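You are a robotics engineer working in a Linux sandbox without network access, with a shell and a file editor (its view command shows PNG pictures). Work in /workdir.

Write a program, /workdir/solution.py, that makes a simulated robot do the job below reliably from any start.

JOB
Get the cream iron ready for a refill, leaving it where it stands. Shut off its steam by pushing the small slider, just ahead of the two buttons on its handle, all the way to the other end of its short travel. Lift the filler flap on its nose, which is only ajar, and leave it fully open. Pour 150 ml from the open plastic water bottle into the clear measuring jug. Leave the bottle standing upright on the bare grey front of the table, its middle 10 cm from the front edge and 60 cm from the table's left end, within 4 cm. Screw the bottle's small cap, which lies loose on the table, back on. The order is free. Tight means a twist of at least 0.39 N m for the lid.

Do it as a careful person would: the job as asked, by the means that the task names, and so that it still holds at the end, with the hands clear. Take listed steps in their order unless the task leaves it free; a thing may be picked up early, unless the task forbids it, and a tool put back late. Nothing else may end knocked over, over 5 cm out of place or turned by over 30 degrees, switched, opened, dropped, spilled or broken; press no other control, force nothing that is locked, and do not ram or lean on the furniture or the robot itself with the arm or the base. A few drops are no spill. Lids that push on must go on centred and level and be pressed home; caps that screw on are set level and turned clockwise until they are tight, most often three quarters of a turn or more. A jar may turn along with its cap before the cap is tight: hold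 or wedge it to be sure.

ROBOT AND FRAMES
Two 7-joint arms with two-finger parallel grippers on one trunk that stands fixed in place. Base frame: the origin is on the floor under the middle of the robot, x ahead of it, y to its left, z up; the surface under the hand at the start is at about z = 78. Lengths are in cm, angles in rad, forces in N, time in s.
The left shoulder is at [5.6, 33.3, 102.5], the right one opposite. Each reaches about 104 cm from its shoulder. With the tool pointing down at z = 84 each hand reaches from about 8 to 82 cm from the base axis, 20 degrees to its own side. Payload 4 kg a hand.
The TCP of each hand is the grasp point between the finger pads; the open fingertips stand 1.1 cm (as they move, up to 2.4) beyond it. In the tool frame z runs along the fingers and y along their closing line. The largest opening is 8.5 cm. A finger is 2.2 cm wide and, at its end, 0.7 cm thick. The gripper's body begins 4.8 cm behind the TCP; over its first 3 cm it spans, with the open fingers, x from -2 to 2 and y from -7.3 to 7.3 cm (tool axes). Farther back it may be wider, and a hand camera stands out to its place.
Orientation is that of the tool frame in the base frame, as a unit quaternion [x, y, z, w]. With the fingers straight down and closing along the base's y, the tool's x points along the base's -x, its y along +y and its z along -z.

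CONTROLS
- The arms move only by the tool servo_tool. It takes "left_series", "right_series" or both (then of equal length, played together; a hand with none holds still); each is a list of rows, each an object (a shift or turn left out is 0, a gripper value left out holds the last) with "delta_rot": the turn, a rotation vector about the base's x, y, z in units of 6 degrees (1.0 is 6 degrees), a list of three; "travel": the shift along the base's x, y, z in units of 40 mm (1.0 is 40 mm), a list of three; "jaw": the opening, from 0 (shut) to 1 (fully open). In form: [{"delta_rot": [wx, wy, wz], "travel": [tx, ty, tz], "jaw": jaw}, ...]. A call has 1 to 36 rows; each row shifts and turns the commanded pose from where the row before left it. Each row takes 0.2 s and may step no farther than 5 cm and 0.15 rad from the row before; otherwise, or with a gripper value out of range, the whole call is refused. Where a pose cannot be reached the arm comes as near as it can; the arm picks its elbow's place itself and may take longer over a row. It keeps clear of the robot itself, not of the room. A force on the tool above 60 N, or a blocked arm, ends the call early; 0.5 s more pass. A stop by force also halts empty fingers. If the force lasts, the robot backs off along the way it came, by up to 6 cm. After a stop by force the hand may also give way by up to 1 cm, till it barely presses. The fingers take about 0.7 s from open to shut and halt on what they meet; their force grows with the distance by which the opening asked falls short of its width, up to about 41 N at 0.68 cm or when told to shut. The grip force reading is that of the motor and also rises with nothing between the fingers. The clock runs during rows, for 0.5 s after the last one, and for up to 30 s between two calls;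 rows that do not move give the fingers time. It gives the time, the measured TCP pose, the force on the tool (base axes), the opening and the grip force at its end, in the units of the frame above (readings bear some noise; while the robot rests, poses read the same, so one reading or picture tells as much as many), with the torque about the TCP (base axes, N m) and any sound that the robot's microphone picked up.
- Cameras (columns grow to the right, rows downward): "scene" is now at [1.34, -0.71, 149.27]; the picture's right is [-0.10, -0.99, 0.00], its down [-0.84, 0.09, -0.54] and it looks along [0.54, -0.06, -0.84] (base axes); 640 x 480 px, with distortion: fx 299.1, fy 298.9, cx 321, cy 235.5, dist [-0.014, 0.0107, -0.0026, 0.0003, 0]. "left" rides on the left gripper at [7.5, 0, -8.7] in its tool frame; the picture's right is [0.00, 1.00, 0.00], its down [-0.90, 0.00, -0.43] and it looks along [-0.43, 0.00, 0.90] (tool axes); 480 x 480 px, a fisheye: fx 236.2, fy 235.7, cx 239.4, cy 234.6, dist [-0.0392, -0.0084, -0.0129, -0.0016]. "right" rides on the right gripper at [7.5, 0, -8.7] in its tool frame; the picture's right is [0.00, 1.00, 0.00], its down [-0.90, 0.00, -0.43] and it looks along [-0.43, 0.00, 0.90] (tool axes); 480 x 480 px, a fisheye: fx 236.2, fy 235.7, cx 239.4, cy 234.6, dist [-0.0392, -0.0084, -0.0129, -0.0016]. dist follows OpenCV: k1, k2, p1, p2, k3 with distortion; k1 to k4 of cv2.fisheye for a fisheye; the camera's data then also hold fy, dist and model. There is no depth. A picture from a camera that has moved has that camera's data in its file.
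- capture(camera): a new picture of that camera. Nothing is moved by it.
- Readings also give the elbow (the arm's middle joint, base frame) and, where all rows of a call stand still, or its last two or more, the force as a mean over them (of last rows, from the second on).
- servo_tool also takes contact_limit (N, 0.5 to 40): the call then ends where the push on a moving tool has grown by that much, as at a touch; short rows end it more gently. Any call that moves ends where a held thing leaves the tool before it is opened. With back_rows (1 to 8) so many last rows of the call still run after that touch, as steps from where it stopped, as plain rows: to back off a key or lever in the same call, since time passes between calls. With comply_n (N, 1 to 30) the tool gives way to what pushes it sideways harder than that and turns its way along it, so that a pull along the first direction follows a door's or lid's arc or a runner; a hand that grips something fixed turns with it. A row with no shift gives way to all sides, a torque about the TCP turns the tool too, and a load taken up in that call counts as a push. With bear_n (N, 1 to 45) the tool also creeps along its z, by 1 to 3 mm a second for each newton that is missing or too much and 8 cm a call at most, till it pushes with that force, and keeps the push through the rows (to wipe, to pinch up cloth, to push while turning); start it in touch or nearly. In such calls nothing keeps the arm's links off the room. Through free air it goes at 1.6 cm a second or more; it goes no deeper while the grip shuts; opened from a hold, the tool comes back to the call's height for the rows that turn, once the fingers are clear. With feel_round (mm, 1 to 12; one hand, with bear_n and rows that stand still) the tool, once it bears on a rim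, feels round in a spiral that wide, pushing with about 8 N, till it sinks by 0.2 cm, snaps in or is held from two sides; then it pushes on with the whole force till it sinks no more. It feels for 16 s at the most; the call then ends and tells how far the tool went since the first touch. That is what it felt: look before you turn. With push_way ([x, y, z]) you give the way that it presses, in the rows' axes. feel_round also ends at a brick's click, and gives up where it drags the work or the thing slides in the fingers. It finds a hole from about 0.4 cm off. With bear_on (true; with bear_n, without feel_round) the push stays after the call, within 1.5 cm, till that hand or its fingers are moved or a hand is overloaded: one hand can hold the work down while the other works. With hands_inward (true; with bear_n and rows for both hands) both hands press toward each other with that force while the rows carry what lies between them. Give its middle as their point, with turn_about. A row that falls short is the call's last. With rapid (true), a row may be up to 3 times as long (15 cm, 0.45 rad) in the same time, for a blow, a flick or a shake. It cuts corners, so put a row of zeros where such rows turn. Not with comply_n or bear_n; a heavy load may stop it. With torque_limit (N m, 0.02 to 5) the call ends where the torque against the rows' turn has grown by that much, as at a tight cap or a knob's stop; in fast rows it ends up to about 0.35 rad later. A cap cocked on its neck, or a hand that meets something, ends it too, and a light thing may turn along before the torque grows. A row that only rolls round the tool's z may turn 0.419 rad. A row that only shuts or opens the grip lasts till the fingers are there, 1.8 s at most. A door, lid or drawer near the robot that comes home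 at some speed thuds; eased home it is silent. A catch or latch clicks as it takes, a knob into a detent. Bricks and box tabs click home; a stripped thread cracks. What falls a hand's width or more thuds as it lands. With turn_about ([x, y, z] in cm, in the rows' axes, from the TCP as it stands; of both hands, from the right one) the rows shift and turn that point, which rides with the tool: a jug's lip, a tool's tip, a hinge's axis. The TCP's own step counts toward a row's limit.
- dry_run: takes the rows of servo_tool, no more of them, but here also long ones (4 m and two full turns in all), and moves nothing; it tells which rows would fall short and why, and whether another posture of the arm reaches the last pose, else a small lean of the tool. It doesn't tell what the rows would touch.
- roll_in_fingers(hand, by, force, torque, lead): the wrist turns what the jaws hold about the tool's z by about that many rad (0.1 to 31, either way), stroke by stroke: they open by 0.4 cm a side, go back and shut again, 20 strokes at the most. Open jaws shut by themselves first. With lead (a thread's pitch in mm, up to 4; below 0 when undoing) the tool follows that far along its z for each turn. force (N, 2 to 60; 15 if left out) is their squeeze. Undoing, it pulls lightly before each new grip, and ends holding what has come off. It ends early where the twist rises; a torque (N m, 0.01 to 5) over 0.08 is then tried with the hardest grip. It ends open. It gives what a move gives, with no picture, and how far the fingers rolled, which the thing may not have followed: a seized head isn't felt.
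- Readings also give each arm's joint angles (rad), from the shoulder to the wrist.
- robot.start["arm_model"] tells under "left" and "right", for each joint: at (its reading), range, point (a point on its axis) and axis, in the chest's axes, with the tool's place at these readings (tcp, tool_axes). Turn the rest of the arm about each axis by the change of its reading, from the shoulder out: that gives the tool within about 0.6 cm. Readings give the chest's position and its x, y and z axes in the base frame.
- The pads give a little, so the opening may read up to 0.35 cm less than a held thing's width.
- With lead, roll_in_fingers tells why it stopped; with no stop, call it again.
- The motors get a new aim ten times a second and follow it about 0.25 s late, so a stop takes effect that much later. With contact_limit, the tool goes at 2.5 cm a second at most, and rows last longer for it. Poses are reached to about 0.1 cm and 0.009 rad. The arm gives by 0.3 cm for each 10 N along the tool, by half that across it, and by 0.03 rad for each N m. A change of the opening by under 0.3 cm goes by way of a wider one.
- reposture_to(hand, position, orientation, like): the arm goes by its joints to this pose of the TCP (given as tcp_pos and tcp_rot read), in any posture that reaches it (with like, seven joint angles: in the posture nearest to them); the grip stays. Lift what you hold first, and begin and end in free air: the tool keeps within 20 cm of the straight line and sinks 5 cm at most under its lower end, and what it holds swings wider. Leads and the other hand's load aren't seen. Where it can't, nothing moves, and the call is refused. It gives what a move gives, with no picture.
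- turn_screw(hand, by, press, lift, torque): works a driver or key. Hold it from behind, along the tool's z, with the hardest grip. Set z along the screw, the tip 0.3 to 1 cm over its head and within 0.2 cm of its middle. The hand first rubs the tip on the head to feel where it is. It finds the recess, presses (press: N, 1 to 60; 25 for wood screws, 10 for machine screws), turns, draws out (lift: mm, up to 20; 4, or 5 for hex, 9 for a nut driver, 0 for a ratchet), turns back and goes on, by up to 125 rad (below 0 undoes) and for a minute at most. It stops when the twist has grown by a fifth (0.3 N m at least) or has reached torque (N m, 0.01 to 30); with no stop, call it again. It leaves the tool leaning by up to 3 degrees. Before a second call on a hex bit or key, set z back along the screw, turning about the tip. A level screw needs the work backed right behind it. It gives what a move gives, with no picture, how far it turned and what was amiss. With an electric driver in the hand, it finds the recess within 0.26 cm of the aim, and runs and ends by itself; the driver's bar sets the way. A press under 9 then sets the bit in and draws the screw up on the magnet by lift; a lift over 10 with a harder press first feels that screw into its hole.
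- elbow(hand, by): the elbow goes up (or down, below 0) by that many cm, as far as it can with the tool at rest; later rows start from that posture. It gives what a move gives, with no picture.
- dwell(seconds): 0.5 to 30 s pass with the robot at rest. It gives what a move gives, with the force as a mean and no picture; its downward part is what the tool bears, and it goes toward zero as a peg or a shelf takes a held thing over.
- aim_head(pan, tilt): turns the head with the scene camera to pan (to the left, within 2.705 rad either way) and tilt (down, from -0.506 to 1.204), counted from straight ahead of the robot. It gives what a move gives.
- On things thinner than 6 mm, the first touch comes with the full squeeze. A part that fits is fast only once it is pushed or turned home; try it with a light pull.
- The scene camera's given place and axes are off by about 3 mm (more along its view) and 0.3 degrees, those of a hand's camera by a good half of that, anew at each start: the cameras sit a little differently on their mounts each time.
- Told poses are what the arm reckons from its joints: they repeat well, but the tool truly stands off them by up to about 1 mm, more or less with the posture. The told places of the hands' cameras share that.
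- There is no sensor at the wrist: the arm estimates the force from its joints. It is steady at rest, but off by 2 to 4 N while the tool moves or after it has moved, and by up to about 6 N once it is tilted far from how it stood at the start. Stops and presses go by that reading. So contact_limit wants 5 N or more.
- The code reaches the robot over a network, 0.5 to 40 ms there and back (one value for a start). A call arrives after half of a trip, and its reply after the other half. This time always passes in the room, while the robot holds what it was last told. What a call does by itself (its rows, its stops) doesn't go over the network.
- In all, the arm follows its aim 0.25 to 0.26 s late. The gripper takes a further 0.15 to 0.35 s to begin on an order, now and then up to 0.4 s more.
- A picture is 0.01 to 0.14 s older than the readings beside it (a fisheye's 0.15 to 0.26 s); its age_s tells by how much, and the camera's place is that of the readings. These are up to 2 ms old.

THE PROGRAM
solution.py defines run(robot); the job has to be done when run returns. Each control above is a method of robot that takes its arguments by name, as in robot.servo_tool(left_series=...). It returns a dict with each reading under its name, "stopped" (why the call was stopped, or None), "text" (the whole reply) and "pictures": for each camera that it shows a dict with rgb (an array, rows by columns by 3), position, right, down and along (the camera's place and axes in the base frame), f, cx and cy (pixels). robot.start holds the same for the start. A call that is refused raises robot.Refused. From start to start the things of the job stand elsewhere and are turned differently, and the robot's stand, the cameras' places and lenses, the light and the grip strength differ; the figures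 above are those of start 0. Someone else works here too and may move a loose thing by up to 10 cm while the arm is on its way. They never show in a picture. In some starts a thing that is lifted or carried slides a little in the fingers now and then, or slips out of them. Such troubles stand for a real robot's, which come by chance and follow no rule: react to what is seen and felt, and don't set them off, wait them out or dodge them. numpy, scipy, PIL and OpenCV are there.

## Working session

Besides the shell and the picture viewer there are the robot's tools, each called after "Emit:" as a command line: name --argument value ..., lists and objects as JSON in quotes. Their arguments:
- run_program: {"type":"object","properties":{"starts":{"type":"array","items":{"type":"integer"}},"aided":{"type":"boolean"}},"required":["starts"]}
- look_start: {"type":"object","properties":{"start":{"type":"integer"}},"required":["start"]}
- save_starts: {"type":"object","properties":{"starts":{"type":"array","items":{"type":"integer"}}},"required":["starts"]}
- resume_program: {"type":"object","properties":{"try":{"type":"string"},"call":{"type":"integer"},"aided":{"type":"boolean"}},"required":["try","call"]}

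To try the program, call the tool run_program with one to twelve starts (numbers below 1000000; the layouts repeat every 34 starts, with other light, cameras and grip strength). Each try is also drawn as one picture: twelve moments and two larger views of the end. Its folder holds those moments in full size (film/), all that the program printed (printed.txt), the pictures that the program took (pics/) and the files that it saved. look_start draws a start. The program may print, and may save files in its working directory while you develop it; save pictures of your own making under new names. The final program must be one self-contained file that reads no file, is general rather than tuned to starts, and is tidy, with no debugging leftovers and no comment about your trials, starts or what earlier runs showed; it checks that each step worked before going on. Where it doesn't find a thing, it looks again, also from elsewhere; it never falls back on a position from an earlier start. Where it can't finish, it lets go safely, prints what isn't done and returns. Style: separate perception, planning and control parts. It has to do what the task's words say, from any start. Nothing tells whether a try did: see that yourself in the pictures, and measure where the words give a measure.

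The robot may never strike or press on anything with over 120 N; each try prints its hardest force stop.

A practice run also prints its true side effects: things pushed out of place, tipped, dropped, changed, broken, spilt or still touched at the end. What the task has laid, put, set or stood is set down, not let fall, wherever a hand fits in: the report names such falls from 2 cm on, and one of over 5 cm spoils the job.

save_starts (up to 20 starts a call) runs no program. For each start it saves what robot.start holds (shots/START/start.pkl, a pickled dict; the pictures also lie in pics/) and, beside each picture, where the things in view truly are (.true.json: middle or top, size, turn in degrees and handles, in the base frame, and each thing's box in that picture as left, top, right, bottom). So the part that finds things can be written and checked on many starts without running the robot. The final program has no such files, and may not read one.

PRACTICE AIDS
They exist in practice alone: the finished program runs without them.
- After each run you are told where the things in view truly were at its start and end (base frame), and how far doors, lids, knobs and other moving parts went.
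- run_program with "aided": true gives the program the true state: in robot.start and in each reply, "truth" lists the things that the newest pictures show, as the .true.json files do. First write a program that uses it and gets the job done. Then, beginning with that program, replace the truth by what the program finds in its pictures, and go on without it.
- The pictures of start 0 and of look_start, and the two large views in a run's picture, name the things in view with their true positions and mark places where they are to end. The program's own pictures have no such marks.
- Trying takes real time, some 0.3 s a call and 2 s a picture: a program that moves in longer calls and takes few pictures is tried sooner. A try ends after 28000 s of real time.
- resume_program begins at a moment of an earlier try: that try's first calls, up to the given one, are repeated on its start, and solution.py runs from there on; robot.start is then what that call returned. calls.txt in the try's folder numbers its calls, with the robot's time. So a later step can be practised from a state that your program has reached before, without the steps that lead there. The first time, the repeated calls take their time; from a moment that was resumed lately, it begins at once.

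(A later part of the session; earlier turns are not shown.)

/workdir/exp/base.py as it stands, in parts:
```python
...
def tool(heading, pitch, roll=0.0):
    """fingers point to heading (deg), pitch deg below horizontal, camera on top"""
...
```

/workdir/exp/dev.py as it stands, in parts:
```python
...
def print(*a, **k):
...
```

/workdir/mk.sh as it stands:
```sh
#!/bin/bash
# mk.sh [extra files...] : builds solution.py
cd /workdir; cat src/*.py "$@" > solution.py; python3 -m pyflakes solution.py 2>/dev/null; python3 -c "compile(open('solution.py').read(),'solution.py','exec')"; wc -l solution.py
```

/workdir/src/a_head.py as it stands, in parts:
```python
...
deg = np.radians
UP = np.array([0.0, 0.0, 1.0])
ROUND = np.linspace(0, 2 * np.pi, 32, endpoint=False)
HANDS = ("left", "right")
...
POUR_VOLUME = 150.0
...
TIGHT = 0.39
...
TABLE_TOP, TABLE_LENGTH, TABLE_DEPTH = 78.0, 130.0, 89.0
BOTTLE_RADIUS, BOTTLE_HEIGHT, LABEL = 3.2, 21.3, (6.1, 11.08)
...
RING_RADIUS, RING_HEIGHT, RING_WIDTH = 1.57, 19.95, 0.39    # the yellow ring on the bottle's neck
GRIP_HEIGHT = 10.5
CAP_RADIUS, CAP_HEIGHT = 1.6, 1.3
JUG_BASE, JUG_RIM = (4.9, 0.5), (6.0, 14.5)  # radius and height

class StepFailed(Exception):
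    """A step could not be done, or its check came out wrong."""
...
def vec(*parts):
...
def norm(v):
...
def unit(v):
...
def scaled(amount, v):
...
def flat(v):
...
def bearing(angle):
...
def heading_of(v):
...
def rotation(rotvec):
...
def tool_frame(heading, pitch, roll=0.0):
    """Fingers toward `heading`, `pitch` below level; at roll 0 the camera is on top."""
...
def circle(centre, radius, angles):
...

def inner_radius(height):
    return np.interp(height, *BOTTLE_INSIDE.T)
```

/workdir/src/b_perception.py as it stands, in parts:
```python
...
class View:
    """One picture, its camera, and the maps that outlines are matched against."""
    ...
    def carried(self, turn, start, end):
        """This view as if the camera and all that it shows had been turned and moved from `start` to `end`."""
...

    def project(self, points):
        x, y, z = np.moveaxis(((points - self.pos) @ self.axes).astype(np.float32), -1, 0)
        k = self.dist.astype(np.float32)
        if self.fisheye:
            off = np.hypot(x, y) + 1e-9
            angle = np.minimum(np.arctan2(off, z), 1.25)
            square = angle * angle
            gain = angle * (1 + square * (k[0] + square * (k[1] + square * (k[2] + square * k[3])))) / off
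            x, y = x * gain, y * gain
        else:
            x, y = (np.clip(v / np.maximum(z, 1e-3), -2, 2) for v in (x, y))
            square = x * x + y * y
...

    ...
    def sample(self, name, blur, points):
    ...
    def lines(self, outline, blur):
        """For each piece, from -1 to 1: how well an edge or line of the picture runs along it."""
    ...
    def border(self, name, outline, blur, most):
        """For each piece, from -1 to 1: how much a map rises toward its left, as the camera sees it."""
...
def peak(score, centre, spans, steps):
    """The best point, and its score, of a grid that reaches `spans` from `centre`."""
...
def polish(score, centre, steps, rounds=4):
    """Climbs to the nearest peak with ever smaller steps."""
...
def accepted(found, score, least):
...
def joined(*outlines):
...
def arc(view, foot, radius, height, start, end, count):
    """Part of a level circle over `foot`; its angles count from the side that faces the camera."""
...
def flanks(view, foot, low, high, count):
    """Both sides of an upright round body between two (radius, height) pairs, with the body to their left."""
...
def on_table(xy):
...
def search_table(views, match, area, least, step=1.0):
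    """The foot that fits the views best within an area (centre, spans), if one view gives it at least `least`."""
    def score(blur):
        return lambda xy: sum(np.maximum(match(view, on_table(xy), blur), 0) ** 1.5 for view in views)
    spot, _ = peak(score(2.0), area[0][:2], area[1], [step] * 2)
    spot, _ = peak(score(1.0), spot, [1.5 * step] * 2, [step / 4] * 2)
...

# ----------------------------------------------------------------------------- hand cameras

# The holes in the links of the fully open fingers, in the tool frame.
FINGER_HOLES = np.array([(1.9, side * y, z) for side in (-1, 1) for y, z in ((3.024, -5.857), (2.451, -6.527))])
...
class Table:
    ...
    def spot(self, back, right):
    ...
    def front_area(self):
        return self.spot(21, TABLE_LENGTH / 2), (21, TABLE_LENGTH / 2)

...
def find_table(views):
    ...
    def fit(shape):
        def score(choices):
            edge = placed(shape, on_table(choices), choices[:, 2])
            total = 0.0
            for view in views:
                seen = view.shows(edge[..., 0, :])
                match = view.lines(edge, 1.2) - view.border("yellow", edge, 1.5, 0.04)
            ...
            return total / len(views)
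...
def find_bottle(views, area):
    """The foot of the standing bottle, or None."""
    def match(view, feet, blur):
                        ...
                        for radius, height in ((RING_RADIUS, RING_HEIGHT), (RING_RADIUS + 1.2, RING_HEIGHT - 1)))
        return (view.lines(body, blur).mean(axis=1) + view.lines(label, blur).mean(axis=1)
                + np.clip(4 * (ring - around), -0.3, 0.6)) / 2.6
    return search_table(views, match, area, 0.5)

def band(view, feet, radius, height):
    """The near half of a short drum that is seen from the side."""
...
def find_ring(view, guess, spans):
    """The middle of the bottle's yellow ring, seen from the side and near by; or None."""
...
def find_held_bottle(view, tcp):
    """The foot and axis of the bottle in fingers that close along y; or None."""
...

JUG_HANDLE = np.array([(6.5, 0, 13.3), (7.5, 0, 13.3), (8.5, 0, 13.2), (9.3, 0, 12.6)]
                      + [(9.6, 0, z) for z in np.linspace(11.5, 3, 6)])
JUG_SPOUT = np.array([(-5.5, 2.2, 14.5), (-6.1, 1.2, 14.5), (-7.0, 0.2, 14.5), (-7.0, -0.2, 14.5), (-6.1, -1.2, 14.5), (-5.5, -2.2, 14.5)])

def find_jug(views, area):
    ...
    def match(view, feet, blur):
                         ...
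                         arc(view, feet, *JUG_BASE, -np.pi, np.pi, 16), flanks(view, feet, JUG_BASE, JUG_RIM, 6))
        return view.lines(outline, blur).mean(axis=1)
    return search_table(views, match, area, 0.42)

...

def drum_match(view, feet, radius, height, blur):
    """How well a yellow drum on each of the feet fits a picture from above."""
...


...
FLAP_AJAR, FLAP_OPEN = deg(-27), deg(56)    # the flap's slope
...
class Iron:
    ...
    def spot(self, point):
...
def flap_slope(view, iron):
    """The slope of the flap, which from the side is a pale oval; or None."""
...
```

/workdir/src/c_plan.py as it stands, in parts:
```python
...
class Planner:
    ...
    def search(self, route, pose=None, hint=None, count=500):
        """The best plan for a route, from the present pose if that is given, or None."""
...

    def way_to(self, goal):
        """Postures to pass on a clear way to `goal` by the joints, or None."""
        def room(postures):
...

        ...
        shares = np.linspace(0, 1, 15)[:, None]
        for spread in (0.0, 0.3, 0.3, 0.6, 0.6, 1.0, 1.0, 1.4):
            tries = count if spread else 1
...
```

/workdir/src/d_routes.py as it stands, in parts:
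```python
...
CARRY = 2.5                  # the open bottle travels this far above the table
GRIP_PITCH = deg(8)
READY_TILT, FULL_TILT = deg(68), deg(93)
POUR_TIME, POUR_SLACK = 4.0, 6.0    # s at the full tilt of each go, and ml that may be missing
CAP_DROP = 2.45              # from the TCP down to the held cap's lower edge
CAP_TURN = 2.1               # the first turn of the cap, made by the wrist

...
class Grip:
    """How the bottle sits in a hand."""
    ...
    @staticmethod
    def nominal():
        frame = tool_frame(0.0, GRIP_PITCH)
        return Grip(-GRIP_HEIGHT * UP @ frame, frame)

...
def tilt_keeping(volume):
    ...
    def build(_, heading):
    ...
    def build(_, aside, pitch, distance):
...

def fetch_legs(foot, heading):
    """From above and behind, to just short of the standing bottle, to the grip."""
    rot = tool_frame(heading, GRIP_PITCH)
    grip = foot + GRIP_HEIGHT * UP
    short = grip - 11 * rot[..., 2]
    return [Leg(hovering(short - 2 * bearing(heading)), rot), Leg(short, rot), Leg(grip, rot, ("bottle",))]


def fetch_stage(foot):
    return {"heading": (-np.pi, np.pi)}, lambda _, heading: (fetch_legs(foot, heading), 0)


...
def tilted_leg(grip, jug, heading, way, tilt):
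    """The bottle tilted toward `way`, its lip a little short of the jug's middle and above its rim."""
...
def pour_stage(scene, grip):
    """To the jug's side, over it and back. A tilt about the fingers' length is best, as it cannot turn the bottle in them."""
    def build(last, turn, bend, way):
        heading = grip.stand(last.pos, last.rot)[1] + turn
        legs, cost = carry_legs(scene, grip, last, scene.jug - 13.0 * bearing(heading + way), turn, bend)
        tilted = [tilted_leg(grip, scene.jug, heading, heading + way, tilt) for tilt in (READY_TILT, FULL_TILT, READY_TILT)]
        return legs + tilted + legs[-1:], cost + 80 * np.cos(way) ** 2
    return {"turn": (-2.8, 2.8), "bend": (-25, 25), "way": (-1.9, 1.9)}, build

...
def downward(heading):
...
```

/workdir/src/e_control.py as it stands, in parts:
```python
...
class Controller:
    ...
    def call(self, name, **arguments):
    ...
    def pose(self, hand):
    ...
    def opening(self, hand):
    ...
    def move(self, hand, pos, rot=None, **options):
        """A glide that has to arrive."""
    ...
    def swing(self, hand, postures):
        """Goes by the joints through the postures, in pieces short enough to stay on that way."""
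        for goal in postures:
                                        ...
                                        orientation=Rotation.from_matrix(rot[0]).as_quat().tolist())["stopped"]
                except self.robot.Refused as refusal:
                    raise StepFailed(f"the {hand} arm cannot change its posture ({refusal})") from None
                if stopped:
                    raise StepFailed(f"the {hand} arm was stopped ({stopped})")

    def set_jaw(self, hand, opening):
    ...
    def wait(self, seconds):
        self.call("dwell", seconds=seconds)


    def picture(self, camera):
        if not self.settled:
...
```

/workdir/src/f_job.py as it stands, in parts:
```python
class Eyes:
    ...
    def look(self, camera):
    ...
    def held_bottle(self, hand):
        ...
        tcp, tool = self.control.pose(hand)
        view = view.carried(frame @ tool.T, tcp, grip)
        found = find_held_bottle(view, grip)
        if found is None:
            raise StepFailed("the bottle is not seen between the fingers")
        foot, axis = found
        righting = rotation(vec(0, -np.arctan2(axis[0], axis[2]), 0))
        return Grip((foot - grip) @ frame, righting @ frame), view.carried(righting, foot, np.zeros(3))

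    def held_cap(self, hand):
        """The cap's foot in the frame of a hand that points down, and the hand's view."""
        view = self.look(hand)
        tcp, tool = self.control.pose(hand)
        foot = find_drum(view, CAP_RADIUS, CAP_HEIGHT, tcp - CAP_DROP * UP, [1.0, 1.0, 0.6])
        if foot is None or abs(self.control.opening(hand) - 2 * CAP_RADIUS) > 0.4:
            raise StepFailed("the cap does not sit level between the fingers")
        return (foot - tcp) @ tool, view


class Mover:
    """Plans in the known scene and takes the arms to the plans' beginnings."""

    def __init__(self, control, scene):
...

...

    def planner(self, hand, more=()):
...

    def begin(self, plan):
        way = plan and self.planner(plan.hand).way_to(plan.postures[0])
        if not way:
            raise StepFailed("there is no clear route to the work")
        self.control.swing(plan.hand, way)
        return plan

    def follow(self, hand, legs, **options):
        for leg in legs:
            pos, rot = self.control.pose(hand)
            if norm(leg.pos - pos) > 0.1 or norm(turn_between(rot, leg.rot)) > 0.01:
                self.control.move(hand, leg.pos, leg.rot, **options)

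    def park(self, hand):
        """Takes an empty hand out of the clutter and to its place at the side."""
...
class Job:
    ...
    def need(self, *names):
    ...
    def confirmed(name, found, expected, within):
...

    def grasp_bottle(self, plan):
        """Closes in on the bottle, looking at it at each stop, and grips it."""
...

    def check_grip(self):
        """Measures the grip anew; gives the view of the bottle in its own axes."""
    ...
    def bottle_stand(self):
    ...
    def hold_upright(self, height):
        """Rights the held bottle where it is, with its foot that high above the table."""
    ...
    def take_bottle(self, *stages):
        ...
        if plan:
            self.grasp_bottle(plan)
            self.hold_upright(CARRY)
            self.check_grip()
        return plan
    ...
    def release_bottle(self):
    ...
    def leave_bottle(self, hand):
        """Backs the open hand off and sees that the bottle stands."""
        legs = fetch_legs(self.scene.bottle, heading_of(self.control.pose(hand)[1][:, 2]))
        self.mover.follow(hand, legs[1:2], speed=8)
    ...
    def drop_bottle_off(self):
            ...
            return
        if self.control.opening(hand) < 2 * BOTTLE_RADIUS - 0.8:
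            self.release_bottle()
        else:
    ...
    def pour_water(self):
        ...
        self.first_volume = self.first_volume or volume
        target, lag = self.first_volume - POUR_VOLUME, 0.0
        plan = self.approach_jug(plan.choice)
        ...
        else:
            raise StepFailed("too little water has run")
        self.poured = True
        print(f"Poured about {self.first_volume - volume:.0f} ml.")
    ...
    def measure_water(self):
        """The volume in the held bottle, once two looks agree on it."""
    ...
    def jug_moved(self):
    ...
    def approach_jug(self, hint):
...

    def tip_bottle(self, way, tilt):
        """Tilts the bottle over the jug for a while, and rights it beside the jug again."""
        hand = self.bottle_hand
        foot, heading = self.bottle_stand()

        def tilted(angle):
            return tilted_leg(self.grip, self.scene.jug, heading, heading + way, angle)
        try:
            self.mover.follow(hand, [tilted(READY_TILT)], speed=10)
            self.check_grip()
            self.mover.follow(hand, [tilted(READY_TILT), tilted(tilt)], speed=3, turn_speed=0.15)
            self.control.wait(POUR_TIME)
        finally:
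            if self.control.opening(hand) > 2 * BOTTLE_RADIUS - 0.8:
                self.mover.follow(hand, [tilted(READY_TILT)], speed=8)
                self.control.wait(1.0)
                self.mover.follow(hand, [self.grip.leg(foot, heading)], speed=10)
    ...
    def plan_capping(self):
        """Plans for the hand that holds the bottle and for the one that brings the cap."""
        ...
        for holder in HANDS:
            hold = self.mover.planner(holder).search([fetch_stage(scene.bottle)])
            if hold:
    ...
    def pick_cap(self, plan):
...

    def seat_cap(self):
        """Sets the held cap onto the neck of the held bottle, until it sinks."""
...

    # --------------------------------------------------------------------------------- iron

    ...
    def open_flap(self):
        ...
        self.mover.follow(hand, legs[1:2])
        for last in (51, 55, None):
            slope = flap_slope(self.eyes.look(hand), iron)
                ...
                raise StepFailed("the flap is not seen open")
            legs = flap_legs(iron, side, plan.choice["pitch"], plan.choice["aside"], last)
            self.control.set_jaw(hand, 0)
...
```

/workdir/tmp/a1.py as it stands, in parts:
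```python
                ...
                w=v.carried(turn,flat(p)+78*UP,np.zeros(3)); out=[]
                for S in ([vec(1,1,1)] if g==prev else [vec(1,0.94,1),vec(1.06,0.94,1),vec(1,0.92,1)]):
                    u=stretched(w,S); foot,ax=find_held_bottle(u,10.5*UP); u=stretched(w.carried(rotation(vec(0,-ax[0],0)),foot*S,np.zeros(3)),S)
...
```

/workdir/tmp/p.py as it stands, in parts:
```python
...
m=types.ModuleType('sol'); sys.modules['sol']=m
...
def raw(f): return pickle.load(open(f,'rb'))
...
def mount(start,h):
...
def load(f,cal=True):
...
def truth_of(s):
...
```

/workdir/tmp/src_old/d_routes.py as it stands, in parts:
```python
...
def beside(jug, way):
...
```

View /workdir/tmp/a.png

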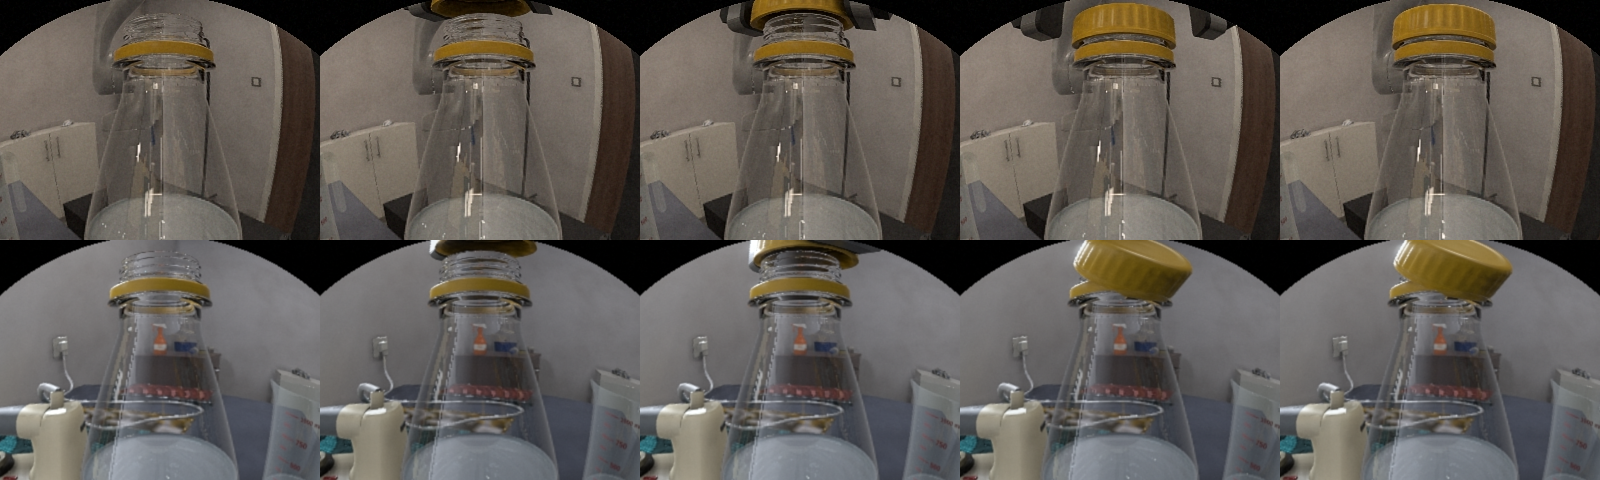

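```bash
cd /workdir && sed -i 's/\[vec(1,0.94,1),vec(1.06,0.94,1),vec(1,0.92,1)\]/[vec(1,v.st[h+"_grip_width"]\/6.4,1),vec(1,0.93,1)]/' tmp/a1.py && python3 tmp/a1.py; grep -E "VOLUME|TIP|find_level" runs/010_start3/log.txt runs/010_start7/log.txt | cut -c1-120
```

```text
010_start0/p018_left.pkl | 8.51 | 0.1 | [0.22 0.03] | 0 | mid [ 0.22 -0.04] z -0.08 lean 0.5 lv 13.84
010_start0/p019_left.pkl | 6.0 | 39.9 | [0.3  0.14] | 0 | mid [0.25 0.03] z -0.10 lean 0.8 lv 13.86 | mid [0.25 0.03] z -0.10 lean 0.6 lv 13.86
010_start0/p085_left.pkl | 8.49 | 0.1 | [0.4  0.09] | 0 | mid [ 0.32 -0.07] z -0.05 lean 0.7 lv 8.86
010_start0/p086_left.pkl | 5.96 | 40.0 | [0.41 0.13] | 0 | mid [0.4  0.02] z -0.05 lean 0.5 lv 8.88 | mid [0.4  0.01] z -0.05 lean 0.4 lv 8.86
010_start0/p097_left.pkl | 8.51 | 0.0 | [ 0.33 -0.18] | 0 | mid [ 0.31 -0.14] z -0.03 lean 0.5 lv 8.88
010_start0/p098_left.pkl | 6.0 | 40.0 | [0.4  0.01] | 1 | mid [0.4  0.06] z -0.01 lean 0.2 lv 8.84 | mid [0.4  0.07] z -0.01 lean 0.1 lv 8.86
010_start0/p111_left.pkl | 8.51 | 0.2 | [ 0.14 -0.2 ] | 0 | mid [ 0.17 -0.12] z -0.06 lean 0.5 lv 8.86
010_start0/p112_left.pkl | 5.84 | 40.8 | [0.23 0.04] | 0 | mid [0.25 0.03] z -0.04 lean -0.6 lv 8.82 | mid [0.23 0.03] z -0.04 lean 0.4 lv 8.88
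010_start3/p008_left.pkl | 8.53 | 0.1 | [ 0.17 -0.08] | 0 | mid [ 0.06 -0.13] z 0.09 lean 0.6 lv 13.86
010_start3/p009_left.pkl | 5.88 | 29.1 | [0.18 0.02] | 0 | mid [ 0.13 -0.03] z 0.10 lean -0.5 lv 13.90 | mid [ 0.11 -0.02] z 0.09 lean 0.2 lv 13.88
010_start3/p056_left.pkl | 8.53 | 0.0 | [ 0.03 -0.04] | 0 | mid [-0.1  -0.09] z 0.10 lean 0.5 lv 8.74
010_start3/p057_left.pkl | 6.03 | 28.4 | [ 0.06 -0.02] | 0 | mid [-0.03 -0.03] z 0.10 lean 0.2 lv 8.72 | mid [-0.03 -0.04] z 0.10 lean 0.1 lv 8.72
010_start5/p008_left.pkl | 8.51 | 0.1 | [0.08 0.01] | 0 | mid [-0.03  0.01] z 0.12 lean 0.3 lv 13.86
010_start5/p009_left.pkl | 6.05 | 32.0 | [0.1  0.01] | 0 | mid [0.01 0.  ] z 0.12 lean 0.4 lv 13.86 | mid [ 0.01 -0.01] z 0.11 lean -0.5 lv 13.90
010_start5/p020_right.pkl | 8.51 | 0.1 | [-0.3   0.01] | 0 | mid [-0.48 -0.04] z 0.11 lean 1.0 lv 13.90
010_start5/p021_right.pkl | 6.05 | 31.2 | [-0.32  0.06] | 0 | mid [-0.5   0.02] z 0.11 lean 0.7 lv 13.92 | mid [-0.51  0.02] z 0.11 lean 0.3 lv 13.96
010_start5/p071_right.pkl | 8.51 | 0.0 | [-0.22 -0.05] | 0 | mid [-0.38 -0.09] z 0.13 lean 1.2 lv 8.94
010_start5/p072_right.pkl | 6.05 | 31.0 | [-0.2  -0.03] | 0 | mid [-0.34  0.06] z 0.15 lean 2.1 lv 9.04 | mid [-0.34  0.06] z 0.15 lean 1.7 lv 9.04
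010_start7/p008_right.pkl | 8.52 | 0.1 | [-0.07 -0.1 ] | 0 | mid [-0.29 -0.12] z 0.14 lean 2.3 lv 13.96
010_start7/p009_right.pkl | 6.0 | 33.6 | [-0.01  0.03] | 0 | mid [-0.2  -0.02] z 0.10 lean 0.7 lv 13.94 | mid [-0.2  -0.02] z 0.10 lean 0.6 lv 13.96
010_start7/p053_left.pkl | 8.52 | 0.1 | [-0.19  0.17] | 0 | mid [-0.21  0.03] z 0.20 lean -0.2 lv 8.52
010_start7/p054_left.pkl | 6.0 | 33.9 | [-0.17  0.16] | 0 | mid [-0.16 -0.04] z 0.20 lean -0.6 lv 8.48 | mid [-0.16 -0.03] z 0.20 lean -0.8 lv 8.46
runs/010_start3/log.txt:[  51.2   101]    find_level 13.860 score 1.37/0.55 
runs/010_start3/log.txt:[  52.9   106]    find_level 13.880 score 1.38/0.55 
runs/010_start3/log.txt:[  52.9   106] VOLUME 395.5
runs/010_start3/log.txt:[  62.9   148] TIP 84.53 keeps 245.5 way 1.32
runs/010_start3/log.txt:[  87.8   331]    find_level 10.840 score 1.58/0.55 
runs/010_start3/log.txt:[  90.6   338]    find_level 10.980 score 1.41/0.55 
runs/010_start3/log.txt:[  92.3   345]    find_level 10.980 score 1.40/0.55 
runs/010_start3/log.txt:[  92.3   345] VOLUME 312.1
runs/010_start3/log.txt:[  92.3   350] TIP 86.61 keeps 198.9 way 1.32
runs/010_start3/log.txt:[ 116.8   482]    find_level 8.720 score 1.45/0.55 
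runs/010_start3/log.txt:[ 118.5   487]    find_level 8.720 score 1.45/0.55 
runs/010_start3/log.txt:[ 118.5   487] VOLUME 246.1
runs/010_start7/log.txt:[  49.4   102]    find_level 13.900 score 1.24/0.55 
runs/010_start7/log.txt:[  52.1   109]    find_level 13.900 score 1.23/0.55 
runs/010_start7/log.txt:[  52.1   109] VOLUME 396.3
runs/010_start7/log.txt:[  65.7   158] TIP 84.5 keeps 246.3 way 1.37
runs/010_start7/log.txt:[  91.0   331]    find_level 10.780 score 1.48/0.55 
runs/010_start7/log.txt:[  93.6   339]    find_level 10.780 score 1.49/0.55 
runs/010_start7/log.txt:[  93.6   339] VOLUME 306.3
runs/010_start7/log.txt:[  93.6   345] TIP 86.37 keeps 204.4 way 1.37
runs/010_start7/log.txt:[ 119.0   469]    find_level 9.120 score 1.42/0.55 
runs/010_start7/log.txt:[ 120.7   474]    find_level 9.120 score 1.41/0.55 
runs/010_start7/log.txt:[ 120.7   474] VOLUME 257.8
runs/010_start7/log.txt:[ 120.7   480] TIP 86.17 keeps 208.9 way 1.37
runs/010_start7/log.txt:[ 145.2   600]    find_level 8.640 score 1.49/0.55 
runs/010_start7/log.txt:[ 146.9   605]    find_level 8.660 score 1.52/0.55 
runs/010_start7/log.txt:[ 146.9   605] VOLUME 244.0
```

```bash
cd /workdir && cp -r src src_v010 && python3 - <<'E'
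def sub(f,a,b,n=1):
    s=open(f).read(); assert s.count(a)>=1,(f,a); assert n!=1 or s.count(a)==1,(f,a,s.count(a)); open(f,'w').write(s.replace(a,b))
def between(f,a,b,new):
    s=open(f).read(); i=s.index(a); j=s.index(b,i) if b else len(s); open(f,'w').write(s[:i]+new+s[j:])
A,B,C,D,E_,F=('src/'+n for n in ('a_head.py','b_perception.py','c_plan.py','d_routes.py','e_control.py','f_job.py'))
sub(A,"GRIP_HEIGHT = 10.5\n","GRIP_HEIGHT, HOLD_HEIGHT = 10.5, 11.5    # where the bottle is gripped to carry it, and to steady it\nSQUEEZE = 0.935                          # the share of its width that the gripped bottle keeps\n")
sub(A,"CAP_RADIUS, CAP_HEIGHT = 1.6, 1.3\n","CAP_RADIUS, CAP_TOP_RADIUS, CAP_HEIGHT = 1.6, 1.5, 1.3\n")
sub(A,"angles)\n\n\n\ndef inner","angles)\n\n\ndef inner")
sub(B,'''    def project(self, points):''','''    def unsqueezed(self):
        """This view as if what it shows were not squeezed along y."""
        view, scale = copy.copy(self), vec(1, SQUEEZE, 1)
        view.pos, view.axes = self.pos / scale, scale[:, None] * self.axes
        return view

    def project(self, points):''')
sub(B,'''    def score(blur):
        return lambda xy: sum(np.maximum(match(view, on_table(xy), blur), 0) ** 1.5 for view in views)
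''','''    def fit(view, xy, blur):
        apart = norm(on_table(xy) + 12 * UP - view.pos) > 15
        return np.maximum(match(view, on_table(xy), blur), 0) * (apart | (match is cap_match))

    def score(blur):
        return lambda xy: sum(fit(view, xy, blur) ** 1.5 for view in views)
''')
sub(B,'''    def fit(view, xy, blur):
        apart = norm(on_table(xy) + 12 * UP - view.pos) > 15
        return np.maximum(match(view, on_table(xy), blur), 0) * (apart | (match is cap_match))

    def score(blur):
        return lambda xy: sum(fit(view, xy, blur) ** 1.5 for view in views)
''','''    def score(blur):
        return lambda xy: sum(np.maximum(match(view, on_table(xy), blur), 0) ** 1.5 for view in views)
''')
sub(B,'''        return (view.lines(body, blur).mean(axis=1) + view.lines(label, blur).mean(axis=1)
                + np.clip(4 * (ring - around), -0.3, 0.6)) / 2.6
''','''        fit = view.lines(body, blur).mean(axis=1) + view.lines(label, blur).mean(axis=1) + np.clip(4 * (ring - around), -0.3, 0.6)
        return fit / 2.6 * (norm(feet + RING_HEIGHT * UP - view.pos) > 12)
''')
sub(B,"        return view.lines(outline, blur).mean(axis=1)\n    return search_table(views, match, area, 0.42)",
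      "        return view.lines(outline, blur).mean(axis=1) * (norm(feet + JUG_RIM[1] * UP - view.pos) > 12)\n    return search_table(views, match, area, 0.42)")
between(B,"JUG_HANDLE = ","JUG_SPOUT",'''JUG_HANDLE = np.array([(6.6, 0, 13.4), (7.6, 0, 13.4), (8.6, 0, 13.3), (9.4, 0, 12.7)]
                      + [(9.7, 0, z) for z in np.linspace(11.6, 3.1, 6)])
''')
between(B,"        total = 0.0\n        for view in views:\n            aside = 0.5","\n\n# -------",'''        across, total = bearing(headings[..., None] + np.pi / 2), 0.0
        for view in views:
            aside = unit(np.cross(bar[..., 1:, :] - bar[..., :1, :], bar - view.pos))
            aside = scaled(0.7 + 0.4 * np.abs((aside * across).sum(axis=-1)), aside)
            edges = joined(bar - aside, (bar + aside)[..., ::-1, :])
            fit = view.lines(joined(edges, spout), 1.0).mean(axis=1) + view.border("bright", edges, 1.0, 0.1).mean(axis=1)
            total = total + np.maximum(fit, 0) ** 2
        return np.sqrt(total)
    heading, best = peak(score, [0], [np.pi], [0.03])
    return accepted(heading[0], best, 1.0)
''')
between(B,"def drum_match","\n\n# -------",'''def cap_match(view, feet, blur):
    """How well the upright cap on each of the feet fits a picture."""
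    near, far = (-1.4, 1.4), (1.7, 2 * np.pi - 1.7)
    height = view.pos[2] - feet[..., 2].mean()
    outline = joined(arc(view, feet, CAP_RADIUS, 0.0, *(near if height > 0 else far[::-1]), 9),
                     arc(view, feet, CAP_TOP_RADIUS, CAP_HEIGHT, *(far if height > CAP_HEIGHT else near[::-1]), 9),
                     flanks(view, feet, (CAP_RADIUS, 0), (CAP_RADIUS, 1.0), 1 if height > 5 else 4))
    return view.border("yellow", outline, blur, 0.4).mean(axis=-1)


def find_cap(views, area):
    """The foot of the cap on the bare table, or None."""
    def match(view, feet, blur):
        inside, around = (view.sample("yellow", 1.0, circle(feet + CAP_HEIGHT / 2 * UP, radius, ROUND[::4])).mean(axis=1)
                          for radius in (0.7, 3.5))
        return cap_match(view, feet, blur) * np.clip((inside - 2 * np.maximum(around, 0)) / 0.35, 0, 1)
    return search_table(views, match, area, 0.42, 0.5)


def find_raised_cap(views, guess):
    """The foot of the cap in the fingers or on the neck, or None. It takes two views to be sure of its height."""
    def score(blur):
        return lambda feet: np.mean([cap_match(view, feet, blur) for view in views], axis=0)
    foot, _ = peak(score(2.0), guess, [1.05, 1.05, 0.75], [0.15] * 3)
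    foot, best = polish(score(1.0), foot, [0.08] * 3, 3)
    return accepted(foot, best, 0.3)


def find_neck(above, beside, guess):
    """The middle of the steadied bottle's ring, from a view above it and one beside it; or None."""
    def score(blur):
        def rate(middles):
            feet = middles - RING_WIDTH / 2 * UP
            outline = joined(arc(above, feet, RING_RADIUS, 0.0, -1.5, 1.5, 10), arc(above, feet, RING_RADIUS, RING_WIDTH, 1.6, 2 * np.pi - 1.6, 10))
            return (above.border("yellow", outline, blur, 0.3).mean(axis=1)
                    + beside.border("yellow", band(beside, feet, RING_RADIUS * SQUEEZE, RING_WIDTH), blur, 0.3).mean(axis=1)) / 2
        return rate
    middle, _ = peak(score(2.0), guess, [0.75, 0.75, 0.3], [0.15, 0.15, 0.1])
    middle, best = polish(score(1.0), middle, [0.08, 0.08, 0.05], 3)
    return accepted(middle, best, 0.3)
''')
sub(B,"        return self.spot(21, TABLE_LENGTH / 2), (21, TABLE_LENGTH / 2)","        return self.spot(20, TABLE_LENGTH / 2), (20, TABLE_LENGTH / 2)")

# planner: detours
sub(C,'''    def way_to(self, goal):
        """Postures to pass on a clear way to `goal` by the joints, or None."""''','''    def way_to(self, goal, detour=0.0):
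        """Postures to pass on a clear way to `goal` by the joints, strewn by at least `detour` about the direct one; or None."""''')
sub(C,"        for spread in (0.0, 0.3, 0.3, 0.6, 0.6, 1.0, 1.0, 1.4):","        for spread in np.maximum([0.0, 0.3, 0.3, 0.6, 0.6, 1.0, 1.0, 1.4], detour):")
# control
sub(E_,'''in pieces short enough to stay on that way."""''','''in pieces short enough to stay on that way; tells whether the arm could."""''')
sub(E_,'''                except self.robot.Refused as refusal:
                    raise StepFailed(f"the {hand} arm cannot change its posture ({refusal})") from None
                if stopped:
                    raise StepFailed(f"the {hand} arm was stopped ({stopped})")
''','''                except self.robot.Refused:
                    return False
                if stopped:
                    raise StepFailed(f"the {hand} arm was stopped ({stopped})")
        return True
''')
sub(E_,"seconds=seconds)\n\n\n    def picture","seconds=seconds)\n\n    def picture")
between(F,"    def begin(self, plan):","    def follow",'''    def begin(self, plan):
        for detour in (0.0, 0.4, 0.7, 1.0, 1.4):
            way = plan and self.planner(plan.hand).way_to(plan.postures[0], detour)
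            if way and self.control.swing(plan.hand, way):
                return plan
        raise StepFailed("there is no clear route to the work")

''')
# routes
sub(D,'''    def nominal():
        frame = tool_frame(0.0, GRIP_PITCH)
        return Grip(-GRIP_HEIGHT * UP @ frame, frame)''','''    def nominal(height=GRIP_HEIGHT):
        frame = tool_frame(0.0, GRIP_PITCH)
        return Grip(-height * UP @ frame, frame)''')
sub(D,"def fetch_legs(foot, heading):","def fetch_legs(foot, heading, height=GRIP_HEIGHT):")
sub(D,"    grip = foot + GRIP_HEIGHT * UP\n","    grip = foot + height * UP\n")
sub(D,'''def fetch_stage(foot):
    return {"heading": (-np.pi, np.pi)}, lambda _, heading: (fetch_legs(foot, heading), 0)''','''def fetch_stage(foot, height=GRIP_HEIGHT):
    return {"heading": (-np.pi, np.pi)}, lambda _, heading: (fetch_legs(foot, heading, height), 0)''')
sub(D,"    def build(last, turn, bend, way):","    def build(last, turn, bend, way, apart):")
sub(D,"scene.jug - 13.0 * bearing(heading + way), turn, bend)","scene.jug - scaled(apart, bearing(heading + way)), turn, bend)")
sub(D,'''cost + 80 * np.cos(way) ** 2
    return {"turn": (-2.8, 2.8), "bend": (-25, 25), "way": (-1.9, 1.9)}, build''','''cost + 80 * np.cos(way) ** 2
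    return {"turn": (-2.8, 2.8), "bend": (-25, 25), "way": (-1.9, 1.9), "apart": (12.5, 17)}, build''')
sub(D,"POUR_TIME, POUR_SLACK = 4.0, 6.0    # s at the full tilt of each go, and ml that may be missing\n",
      "POUR_TIME, POUR_SLACK = 4.0, 6.0    # s at the full tilt of each go, and ml that may be missing\nPOUR_LAG = 15.0              # ml that stay in the bottle, at the least, beyond what its tilt would keep\n")

# job
between(F,"        view = view.carried(frame @ tool.T, tcp, grip)","\n\nclass Mover",'''        view = view.carried(frame @ tool.T, tcp, grip)
        found = find_held_bottle(view.unsqueezed(), grip)
        if found is None:
            raise StepFailed("the bottle is not seen between the fingers")
        foot, axis = found
        righting = rotation(vec(0, -np.arctan2(axis[0], axis[2]), 0))
        return Grip((foot - grip) @ frame, righting @ frame), view.carried(righting, foot, np.zeros(3)).unsqueezed()

    def held_cap(self, hand, *others):
        """The foot of the cap in a hand that points down, as that hand's camera and the others see it; and the hand's view."""
        views = [self.look(camera) for camera in (hand,) + others]
        foot = find_raised_cap(views, self.control.pose(hand)[0] - CAP_DROP * UP)
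        if foot is None or abs(self.control.opening(hand) - 2 * CAP_RADIUS) > 0.4:
            raise StepFailed("the cap does not sit level between the fingers")
        return foot, views[0]
''')
between(F,"    def grasp_bottle","    def check_grip",'''    def grasp_bottle(self, plan, height=GRIP_HEIGHT):
        """Closes in on the bottle, looking at it at each stop, and grips it."""
        hand, heading, scene = self.mover.begin(plan).hand, plan.choice["heading"], self.scene
        for index, speed in ((1, 15), (2, 8)):
            view = self.eyes.look(hand)
            scene.bottle = self.confirmed("bottle", find_bottle([view], (scene.bottle, (12, 12))), scene.bottle, 2.0)
            self.mover.follow(hand, [fetch_legs(scene.bottle, heading, height)[index]], speed=speed)
        self.confirmed("bottle", find_ring(self.eyes.look(hand), scene.bottle + RING_HEIGHT * UP, [1.5, 1.5, 0.3]), scene.bottle, 1.0)
        self.bottle_hand, self.grip = hand, Grip.nominal(height)
        if abs(self.control.set_jaw(hand, 0) - 2 * BOTTLE_RADIUS) > 0.8:
            raise StepFailed("the grip missed the bottle")

''')
sub(F,'''            self.grasp_bottle(plan)
            self.hold_upright(CARRY)''','''            self.grasp_bottle(plan)
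            self.check_grip()
            self.hold_upright(CARRY)''')
sub(F,'''        if self.control.opening(hand) < 2 * BOTTLE_RADIUS - 0.8:
            self.release_bottle()''','''        if self.control.opening(hand) < 2 * BOTTLE_RADIUS - 0.8 or self.bottle_stand()[0][2] < TABLE_TOP + 0.25:
            self.release_bottle()''')
sub(F,'''        legs = fetch_legs(self.scene.bottle, heading_of(self.control.pose(hand)[1][:, 2]))''','''        pos, rot = self.control.pose(hand)
        legs = fetch_legs(self.scene.bottle, heading_of(rot[:, 2]), pos[2] - TABLE_TOP)''')
between(F,"        target, lag = self.first_volume","        else:\n            raise StepFailed(\"too little",'''        target = self.first_volume - POUR_VOLUME
        aim = target - POUR_LAG
        plan = self.approach_jug(plan.choice)
        for _ in range(8):
            if volume - target < POUR_SLACK:
                break
            if self.tip_bottle(plan.choice["way"], tilt_keeping(aim)):
                volume = self.measure_water()
                aim -= 0.75 * (volume - target)
            else:
                plan = self.approach_jug(plan.choice)
''')
between(F,"    def tip_bottle","        finally:",'''    def tip_bottle(self, way, tilt):
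        """Tilts the bottle over the jug for a while, and rights it beside the jug again; tells whether the jug was there."""
        hand, jug = self.bottle_hand, self.scene.jug
        foot, heading = self.bottle_stand()

        def tilted(angle):
            return tilted_leg(self.grip, jug, heading, heading + way, angle)
        try:
            self.mover.follow(hand, [tilted(READY_TILT)], speed=10)
            self.check_grip()
            if self.jug_moved():
                return False
            self.mover.follow(hand, [tilted(READY_TILT), tilted(tilt)], speed=3, turn_speed=0.15)
            self.control.wait(POUR_TIME)
            return True
''')
sub(F,"hold = self.mover.planner(holder).search([fetch_stage(scene.bottle)])","hold = self.mover.planner(holder).search([fetch_stage(scene.bottle, HOLD_HEIGHT)])")
between(F,"    def seat_cap","    # --------------------------------------------------------------------------------- iron",'''    def find_rim(self):
        """The middle of the steadied bottle's rim, seen by both hands."""
        views = self.eyes.look(self.cap_hand), self.eyes.look(self.bottle_hand)
        ring = find_neck(*views, self.bottle_stand()[0] + RING_HEIGHT * UP)
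        if ring is None:
            raise StepFailed("the bottle's neck is not seen")
        return ring + (BOTTLE_HEIGHT - RING_HEIGHT) * UP

    def seat_cap(self):
        """Sets the held cap onto the neck of the steadied bottle, until it sinks; gives the rim's middle."""
        hand, holder = self.cap_hand, self.bottle_hand
        rot = downward(heading_of(self.control.pose(hand)[1][:, 0]))
        for _ in range(4):
            self.control.move(hand, self.bottle_stand()[0] + (BOTTLE_HEIGHT + CAP_DROP + 4.0) * UP, rot, speed=6)
            rim = self.find_rim()
            self.control.move(hand, rim + (CAP_DROP + 1.1) * UP, rot, speed=4)
            foot, _ = self.eyes.held_cap(hand, holder)
            self.control.move(hand, self.control.pose(hand)[0] + rim + 0.3 * UP - foot, rot, speed=3)
            self.control.call("servo_tool", **{hand + "_series": [{}] * 3}, bear_n=8, feel_round=5)
            off = self.eyes.held_cap(hand, holder)[0] - rim
            if off[2] < -0.35 and norm(flat(off)) < 0.5:
                return rim
        raise StepFailed("the cap does not go onto the neck")

    def tighten_cap(self):
        hand = self.cap_hand
        rows = [{"delta_rot": [0, 0, -CAP_TURN / deg(6) / 10]}] * 10
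        self.control.call("servo_tool", **{hand + "_series": rows}, bear_n=8, torque_limit=0.3)
        self.eyes.held_cap(hand, self.bottle_hand)
        self.cap_hand = None
        for _ in range(3):
            stopped = self.control.call("roll_in_fingers", hand=hand, by=8.0, force=20, torque=1.5 * TIGHT, lead=2.7)["stopped"]
            if stopped:
                break
        if not stopped or "torque" not in stopped:
            raise StepFailed(f"the cap did not come tight ({stopped})")

    def cap_bottle(self):
        if self.capped:
            return
        self.need("bottle", "cap", "jug", "iron")
        hold, bring = self.plan_capping()
        self.pick_cap(bring)
        self.mover.follow(bring.hand, bring.parts[0][-1:] + bring.parts[1][:2])
        self.eyes.held_cap(bring.hand)
        self.grasp_bottle(self.mover.best([(hold.hand, [fetch_stage(self.scene.bottle, HOLD_HEIGHT)])], hold.choice), HOLD_HEIGHT)
        rim = self.seat_cap()
        self.tighten_cap()
        self.control.move(bring.hand, self.control.pose(bring.hand)[0] + 7 * UP, speed=8)
        foot = find_raised_cap([self.eyes.look(hand) for hand in HANDS], rim - 0.5 * UP)
        self.release_bottle()
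        self.leave_bottle(hold.hand)
        self.capped, self.scene.cap = True, None
        for hand in (hold.hand, bring.hand):
            self.mover.park(hand)

''')
between(F,"        for last in (51, 55, None):","            legs = flap_legs",'''        for last in (50, 52, 55, None):
            slope = flap_slope(self.eyes.look(hand), iron)
            if slope is not None and slope > FLAP_OPEN - deg(3):
                break
            if slope is None or last is None:
                raise StepFailed("the flap is not seen open")
''')
E
grep -n "iron" runs/010_start5/printed.txt | head; grep -n -B1 -A14 "flap_slope -0.52" runs/010_start5/log.txt | cut -c1-170; ./mk.sh exp/dev.py
```

```text
531-[ 492.2  1417] p090_left open_flap
532:[ 492.2  1417]    flap_slope -0.520 score 0.84/0.4 
533-[ 494.0  1420] servo_ l 1 [83.07 17.34 86.08] w 0.0 F [ 0.7  0.2 -0.3] q [-0.5  1.5 -0.9  0.9 -0.6  0.8  2.4] 
534-[ 497.1  1425] servo_ l 13 [87.77  7.44 83.96] w 0.0 F [ 0.3  0.1 -1. ] q [-0.2  1.6 -0.9  0.7 -0.6  0.8  2.3] 
535-[ 498.8  1431] servo_ l 6 [86.53  6.77 85.88] w 0.0 F [ 1.8  0.3 -1.6] q [-0.3  1.5 -0.9  0.8 -0.7  0.7  2.4] 
536-[ 500.3  1434] servo_ l 5 [86.49  6.78 87.44] w 0.0 F [ 2.   1.2 -1.8] q [-0.3  1.5 -0.9  0.8 -0.7  0.7  2.3] 
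537-[ 501.9  1437] servo_ l 5 [86.47  6.72 89.05] w 0.0 F [ 0.7  0.1 -2.6] q [-0.3  1.5 -0.9  0.8 -0.6  0.7  2.3] 
538-[ 503.4  1439] servo_ l 5 [86.35  6.69 90.67] w 0.0 F [ 0.  -0.4 -2.5] q [-0.3  1.4 -0.9  0.8 -0.7  0.7  2.3] 
539-[ 504.9  1442] servo_ l 5 [85.84  6.49 92.15] w 0.0 F [ 0.3  0.1 -2.8] q [-0.3  1.4 -0.9  0.9 -0.7  0.7  2.3] 
540-[ 506.2  1445] servo_ l 4 [85.28  6.19 92.9 ] w 0.0 F [ 1.4 -0.5 -1.2] q [-0.3  1.4 -0.9  0.9 -0.7  0.7  2.3] 
541-[ 507.4  1450] servo_ l 3 [84.96  6.07 93.27] w 0.0 F [ 3.5  0.8 -5. ] q [-0.3  1.4 -0.9  0.9 -0.7  0.7  2.3] 
542-[ 509.0  1456] servo_ l 5 [86.21  6.65 92.06] w 0.0 F [ 1.2 -1.5 -1.6] q [-0.3  1.4 -0.9  0.8 -0.7  0.7  2.3] 
543-[ 512.3  1461] servo_ l 14 [83.06 17.3  85.94] w 0.0 F [ 0.7 -1.2 -0.2] q [-0.5  1.5 -0.9  0.9 -0.6  0.8  2.4] 
544-[ 513.8  1463] servo_ l 1 [83.07 17.29 86.03] w 8.51 F [ 1.1 -1.1 -1. ] q [-0.5  1.5 -0.9  0.9 -0.6  0.8  2.4] 
545-[ 514.9  1465] p091_left open_flap filler flap=100.0
546-[ 514.9  1465]    flap_slope 0.940 score 0.96/0.4 
1889 solution.py
```

```bash
cd /workdir && ./mk.sh exp/dev.py && grep -n -A14 "def open_flap" src/f_job.py | head -30; grep -n "last" src/f_job.py | tail -5; grep -n "find_drum\|drum_match" src/*.py
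```

```text
1889 solution.py
541:    def open_flap(self):
542-        if not self.scene.iron or not self.scene.iron.exact:
543-            hand, pitch, _ = self.inspect_iron()
544-            self.mover.follow(hand, slider_legs(self.scene.iron, pitch, 0)[:1])
545-            self.mover.park(hand)
546-        iron = self.scene.iron
547-        plan = self.mover.begin(self.mover.best([(hand, [flap_stage(iron, side)]) for hand in HANDS for side in (1, -1)]))
548-        hand, legs = plan.hand, plan.parts[0]
549-        side = np.sign((legs[1].pos - iron.origin) @ iron.way(vec(0, 1, 0)))
550-        self.mover.follow(hand, legs[1:2])
551-        for last in (50, 52, 55, None):
552-            slope = flap_slope(self.eyes.look(hand), iron)
553-            if slope is not None and slope > FLAP_OPEN - deg(3):
554-                break
555-            if slope is None or last is None:
360:        if norm(found - last) > 1.3:
362:        return self.scene.jug is not last
551:        for last in (50, 52, 55, None):
555:            if slope is None or last is None:
557:            legs = flap_legs(iron, side, plan.choice["pitch"], plan.choice["aside"], last)
```

```bash
cd /workdir && sed -i 's/for last in (50, 52, 55, None)/for last in (51, 54, 57, None)/' src/f_job.py && cat > tmp/b5.py <<'E'
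exec(open('/workdir/tmp/p.py').read())
m.accepted=lambda f,s,l:(f,s)
for run,s in (('010_start5',5),('010_start0',0),('010_start3',3),('010_start7',7)):
    T=truth_of(s); vs=[load(f'runs/{run}/{f}.pkl') for f in ('p003_scene','p004_left','p005_right')]
    f,sc=find_cap(vs,Table(T['corner'],0).front_area()); print(run,(f-T['cap'])[:2],round(sc,2),end=' | ')
    for g in sorted(glob.glob(f'runs/{run}/p*.pkl')):
        ch=raw(g)['chain']
        if ch[0]=='pick_cap':
            f,sc=find_cap([load(g)],(T['cap'],(12,12))); print((f-T['cap'])[:2],round(sc,2),end=' ')
        if ch[0]=='held_cap':
            v=load(g); h=g.split('_')[-1][:-4]; f,sc=find_raised_cap([v],pose(v.st,h)[0]-2.45*UP); print('H',f-pose(v.st,h)[0],round(sc,2),end=' ')
    print()
out=[]
for s in range(34):
    st=raw(f'shots/{s}/start.pkl'); vs=[View(st['pictures']['scene'])]; T=truth_of(s)
    for h in HANDS:
        e=mount(s,h); p,R=pose(st,h); vs.append(View(st['pictures'][h],None if e is None else p+R@e))
    f,sc=find_cap(vs,Table(T['corner'],0).front_area()); out.append((s,round(float(norm(f-T['cap'])),1),round(float(sc),2)))
print(out)
E
python3 tmp/b5.py; ./mk.sh exp/dev.py
```

```text
010_start5 [ 21.5  -35.03] 0.52 | [ 0.16 -0.16] 0.75 [ 0.09 -0.09] 0.74 [ 0.09 -0.09] 0.73 H [ 0.    0.02 -2.45] 0.6 H [-0.04  0.06 -2.53] 0.6 H [-0.04  0.06 -2.53] 0.59 
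010_start0 [-0.06  0.03] 0.77 | [0.   0.03] 0.78 [0.03 0.03] 0.76 [0.03 0.03] 0.74 H [ 0.03  0.   -2.46] 0.64 H [ 0.15  0.02 -2.62] 0.52 H [ 0.13  0.04 -2.6 ] 0.48 
010_start3 [0.   0.28] 0.69 | [-0.16  0.  ] 0.69 [-0.06  0.03] 0.63 [-0.06  0.03] 0.62 H [-0.14 -0.06 -2.23] 0.5 H [ 0.14  0.04 -2.71] 0.41 [0.06 0.28] 0.62 [0.   0.12] 0.62 [0.   0.16] 0.64 H [ 0.1   0.04 -2.2 ] 0.6 H [ 0.27  0.08 -1.95] 0.53 H [ 0.23  0.08 -1.99] 0.52 
010_start7 [ 0.22 -0.09] 0.75 | [0.16 0.09] 0.65 [0.06 0.03] 0.69 [0.09 0.  ] 0.71 H [ 0.09 -0.02 -2.23] 0.64 H [ 0.23  0.02 -1.66] 0.56 H [ 0.23  0.02 -1.62] 0.57 
1889 solution.pyTraceback (most recent call last):
  File "/workdir/tmp/b5.py", line 17, in <module>
    e=mount(s,h); p,R=pose(st,h); vs.append(View(st['pictures'][h],None if e is None else p+R@e))
                                                                                            ~^~
ValueError: setting an array element with a sequence. The requested array has an inhomogeneous shape after 1 dimensions. The detected shape was (2,) + inhomogeneous part.
```

```bash
cd /workdir && python3 - <<'E'
f='src/b_perception.py'; s=open(f).read()
a=s.index('        inside, around = (view.sample("yellow", 1.0, circle(feet + CAP_HEIGHT'); b=s.index('    return search_table(views, match, area, 0.42, 0.5)')
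s=s[:a]+'''        inside, around = (view.sample("yellow", 1.0, circle(feet + CAP_HEIGHT / 2 * UP, radius, ROUND[::2])) for radius in (0.7, 3.8))
        alone = np.clip((inside.mean(axis=1) - np.sort(around, axis=1)[:, -2]) / 0.4, 0, 1)
        return cap_match(view, feet, blur) * alone
'''+s[b:]
open(f,'w').write(s)
E
sed -i 's/^m.accepted=.*/m.accepted=lambda f,s,l:(f,s) if l>0.1 else f/' tmp/b5.py; python3 tmp/b5.py
```

```text
010_start5 [-0.12  0.16] 0.61 | [ 0.16 -0.16] 0.75 [ 0.09 -0.09] 0.74 [ 0.09 -0.09] 0.73 H [ 0.    0.02 -2.45] 0.6 H [-0.04  0.06 -2.53] 0.6 H [-0.04  0.06 -2.53] 0.59 
010_start0 [-0.06  0.03] 0.77 | [0.   0.03] 0.78 [0.03 0.03] 0.76 [0.03 0.03] 0.74 H [ 0.03  0.   -2.46] 0.64 H [ 0.15  0.02 -2.62] 0.52 H [ 0.13  0.04 -2.6 ] 0.48 
010_start3 [0.   0.28] 0.69 | [-0.16  0.  ] 0.69 [-0.06  0.03] 0.63 [-0.06  0.03] 0.62 H [-0.14 -0.06 -2.23] 0.5 H [ 0.14  0.04 -2.71] 0.41 [0.06 0.28] 0.62 [0.   0.12] 0.62 [0.   0.16] 0.64 H [ 0.1   0.04 -2.2 ] 0.6 H [ 0.27  0.08 -1.95] 0.53 H [ 0.23  0.08 -1.99] 0.52 
010_start7 [ 0.22 -0.09] 0.75 | [0.16 0.09] 0.65 [0.06 0.03] 0.69 [0.09 0.  ] 0.71 H [ 0.09 -0.02 -2.23] 0.64 H [ 0.23  0.02 -1.66] 0.56 H [ 0.23  0.02 -1.62] 0.57 
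[(0, 0.2, 0.78), (1, 0.1, 0.74), (2, 0.1, 0.65), (3, 0.2, 0.7), (4, 0.2, 0.75), (5, 0.4, 0.74), (6, 0.2, 0.68), (7, 0.3, 0.74), (8, 0.2, 0.67), (9, 0.3, 0.78), (10, 0.1, 0.65), (11, 0.2, 0.73), (12, 0.1, 0.76), (13, 0.3, 0.75), (14, 0.3, 0.78), (15, 0.2, 0.77), (16, 0.3, 0.73), (17, 0.3, 0.73), (18, 0.1, 0.71), (19, 0.1, 0.76), (20, 0.2, 0.75), (21, 0.3, 0.79), (22, 0.1, 0.72), (23, 0.2, 0.7), (24, 0.1, 0.77), (25, 0.2, 0.74), (26, 0.2, 0.59), (27, 0.1, 0.77), (28, 0.1, 0.69), (29, 0.1, 0.72), (30, 0.2, 0.74), (31, 0.2, 0.73), (32, 0.2, 0.71), (33, 0.2, 0.76)]
```

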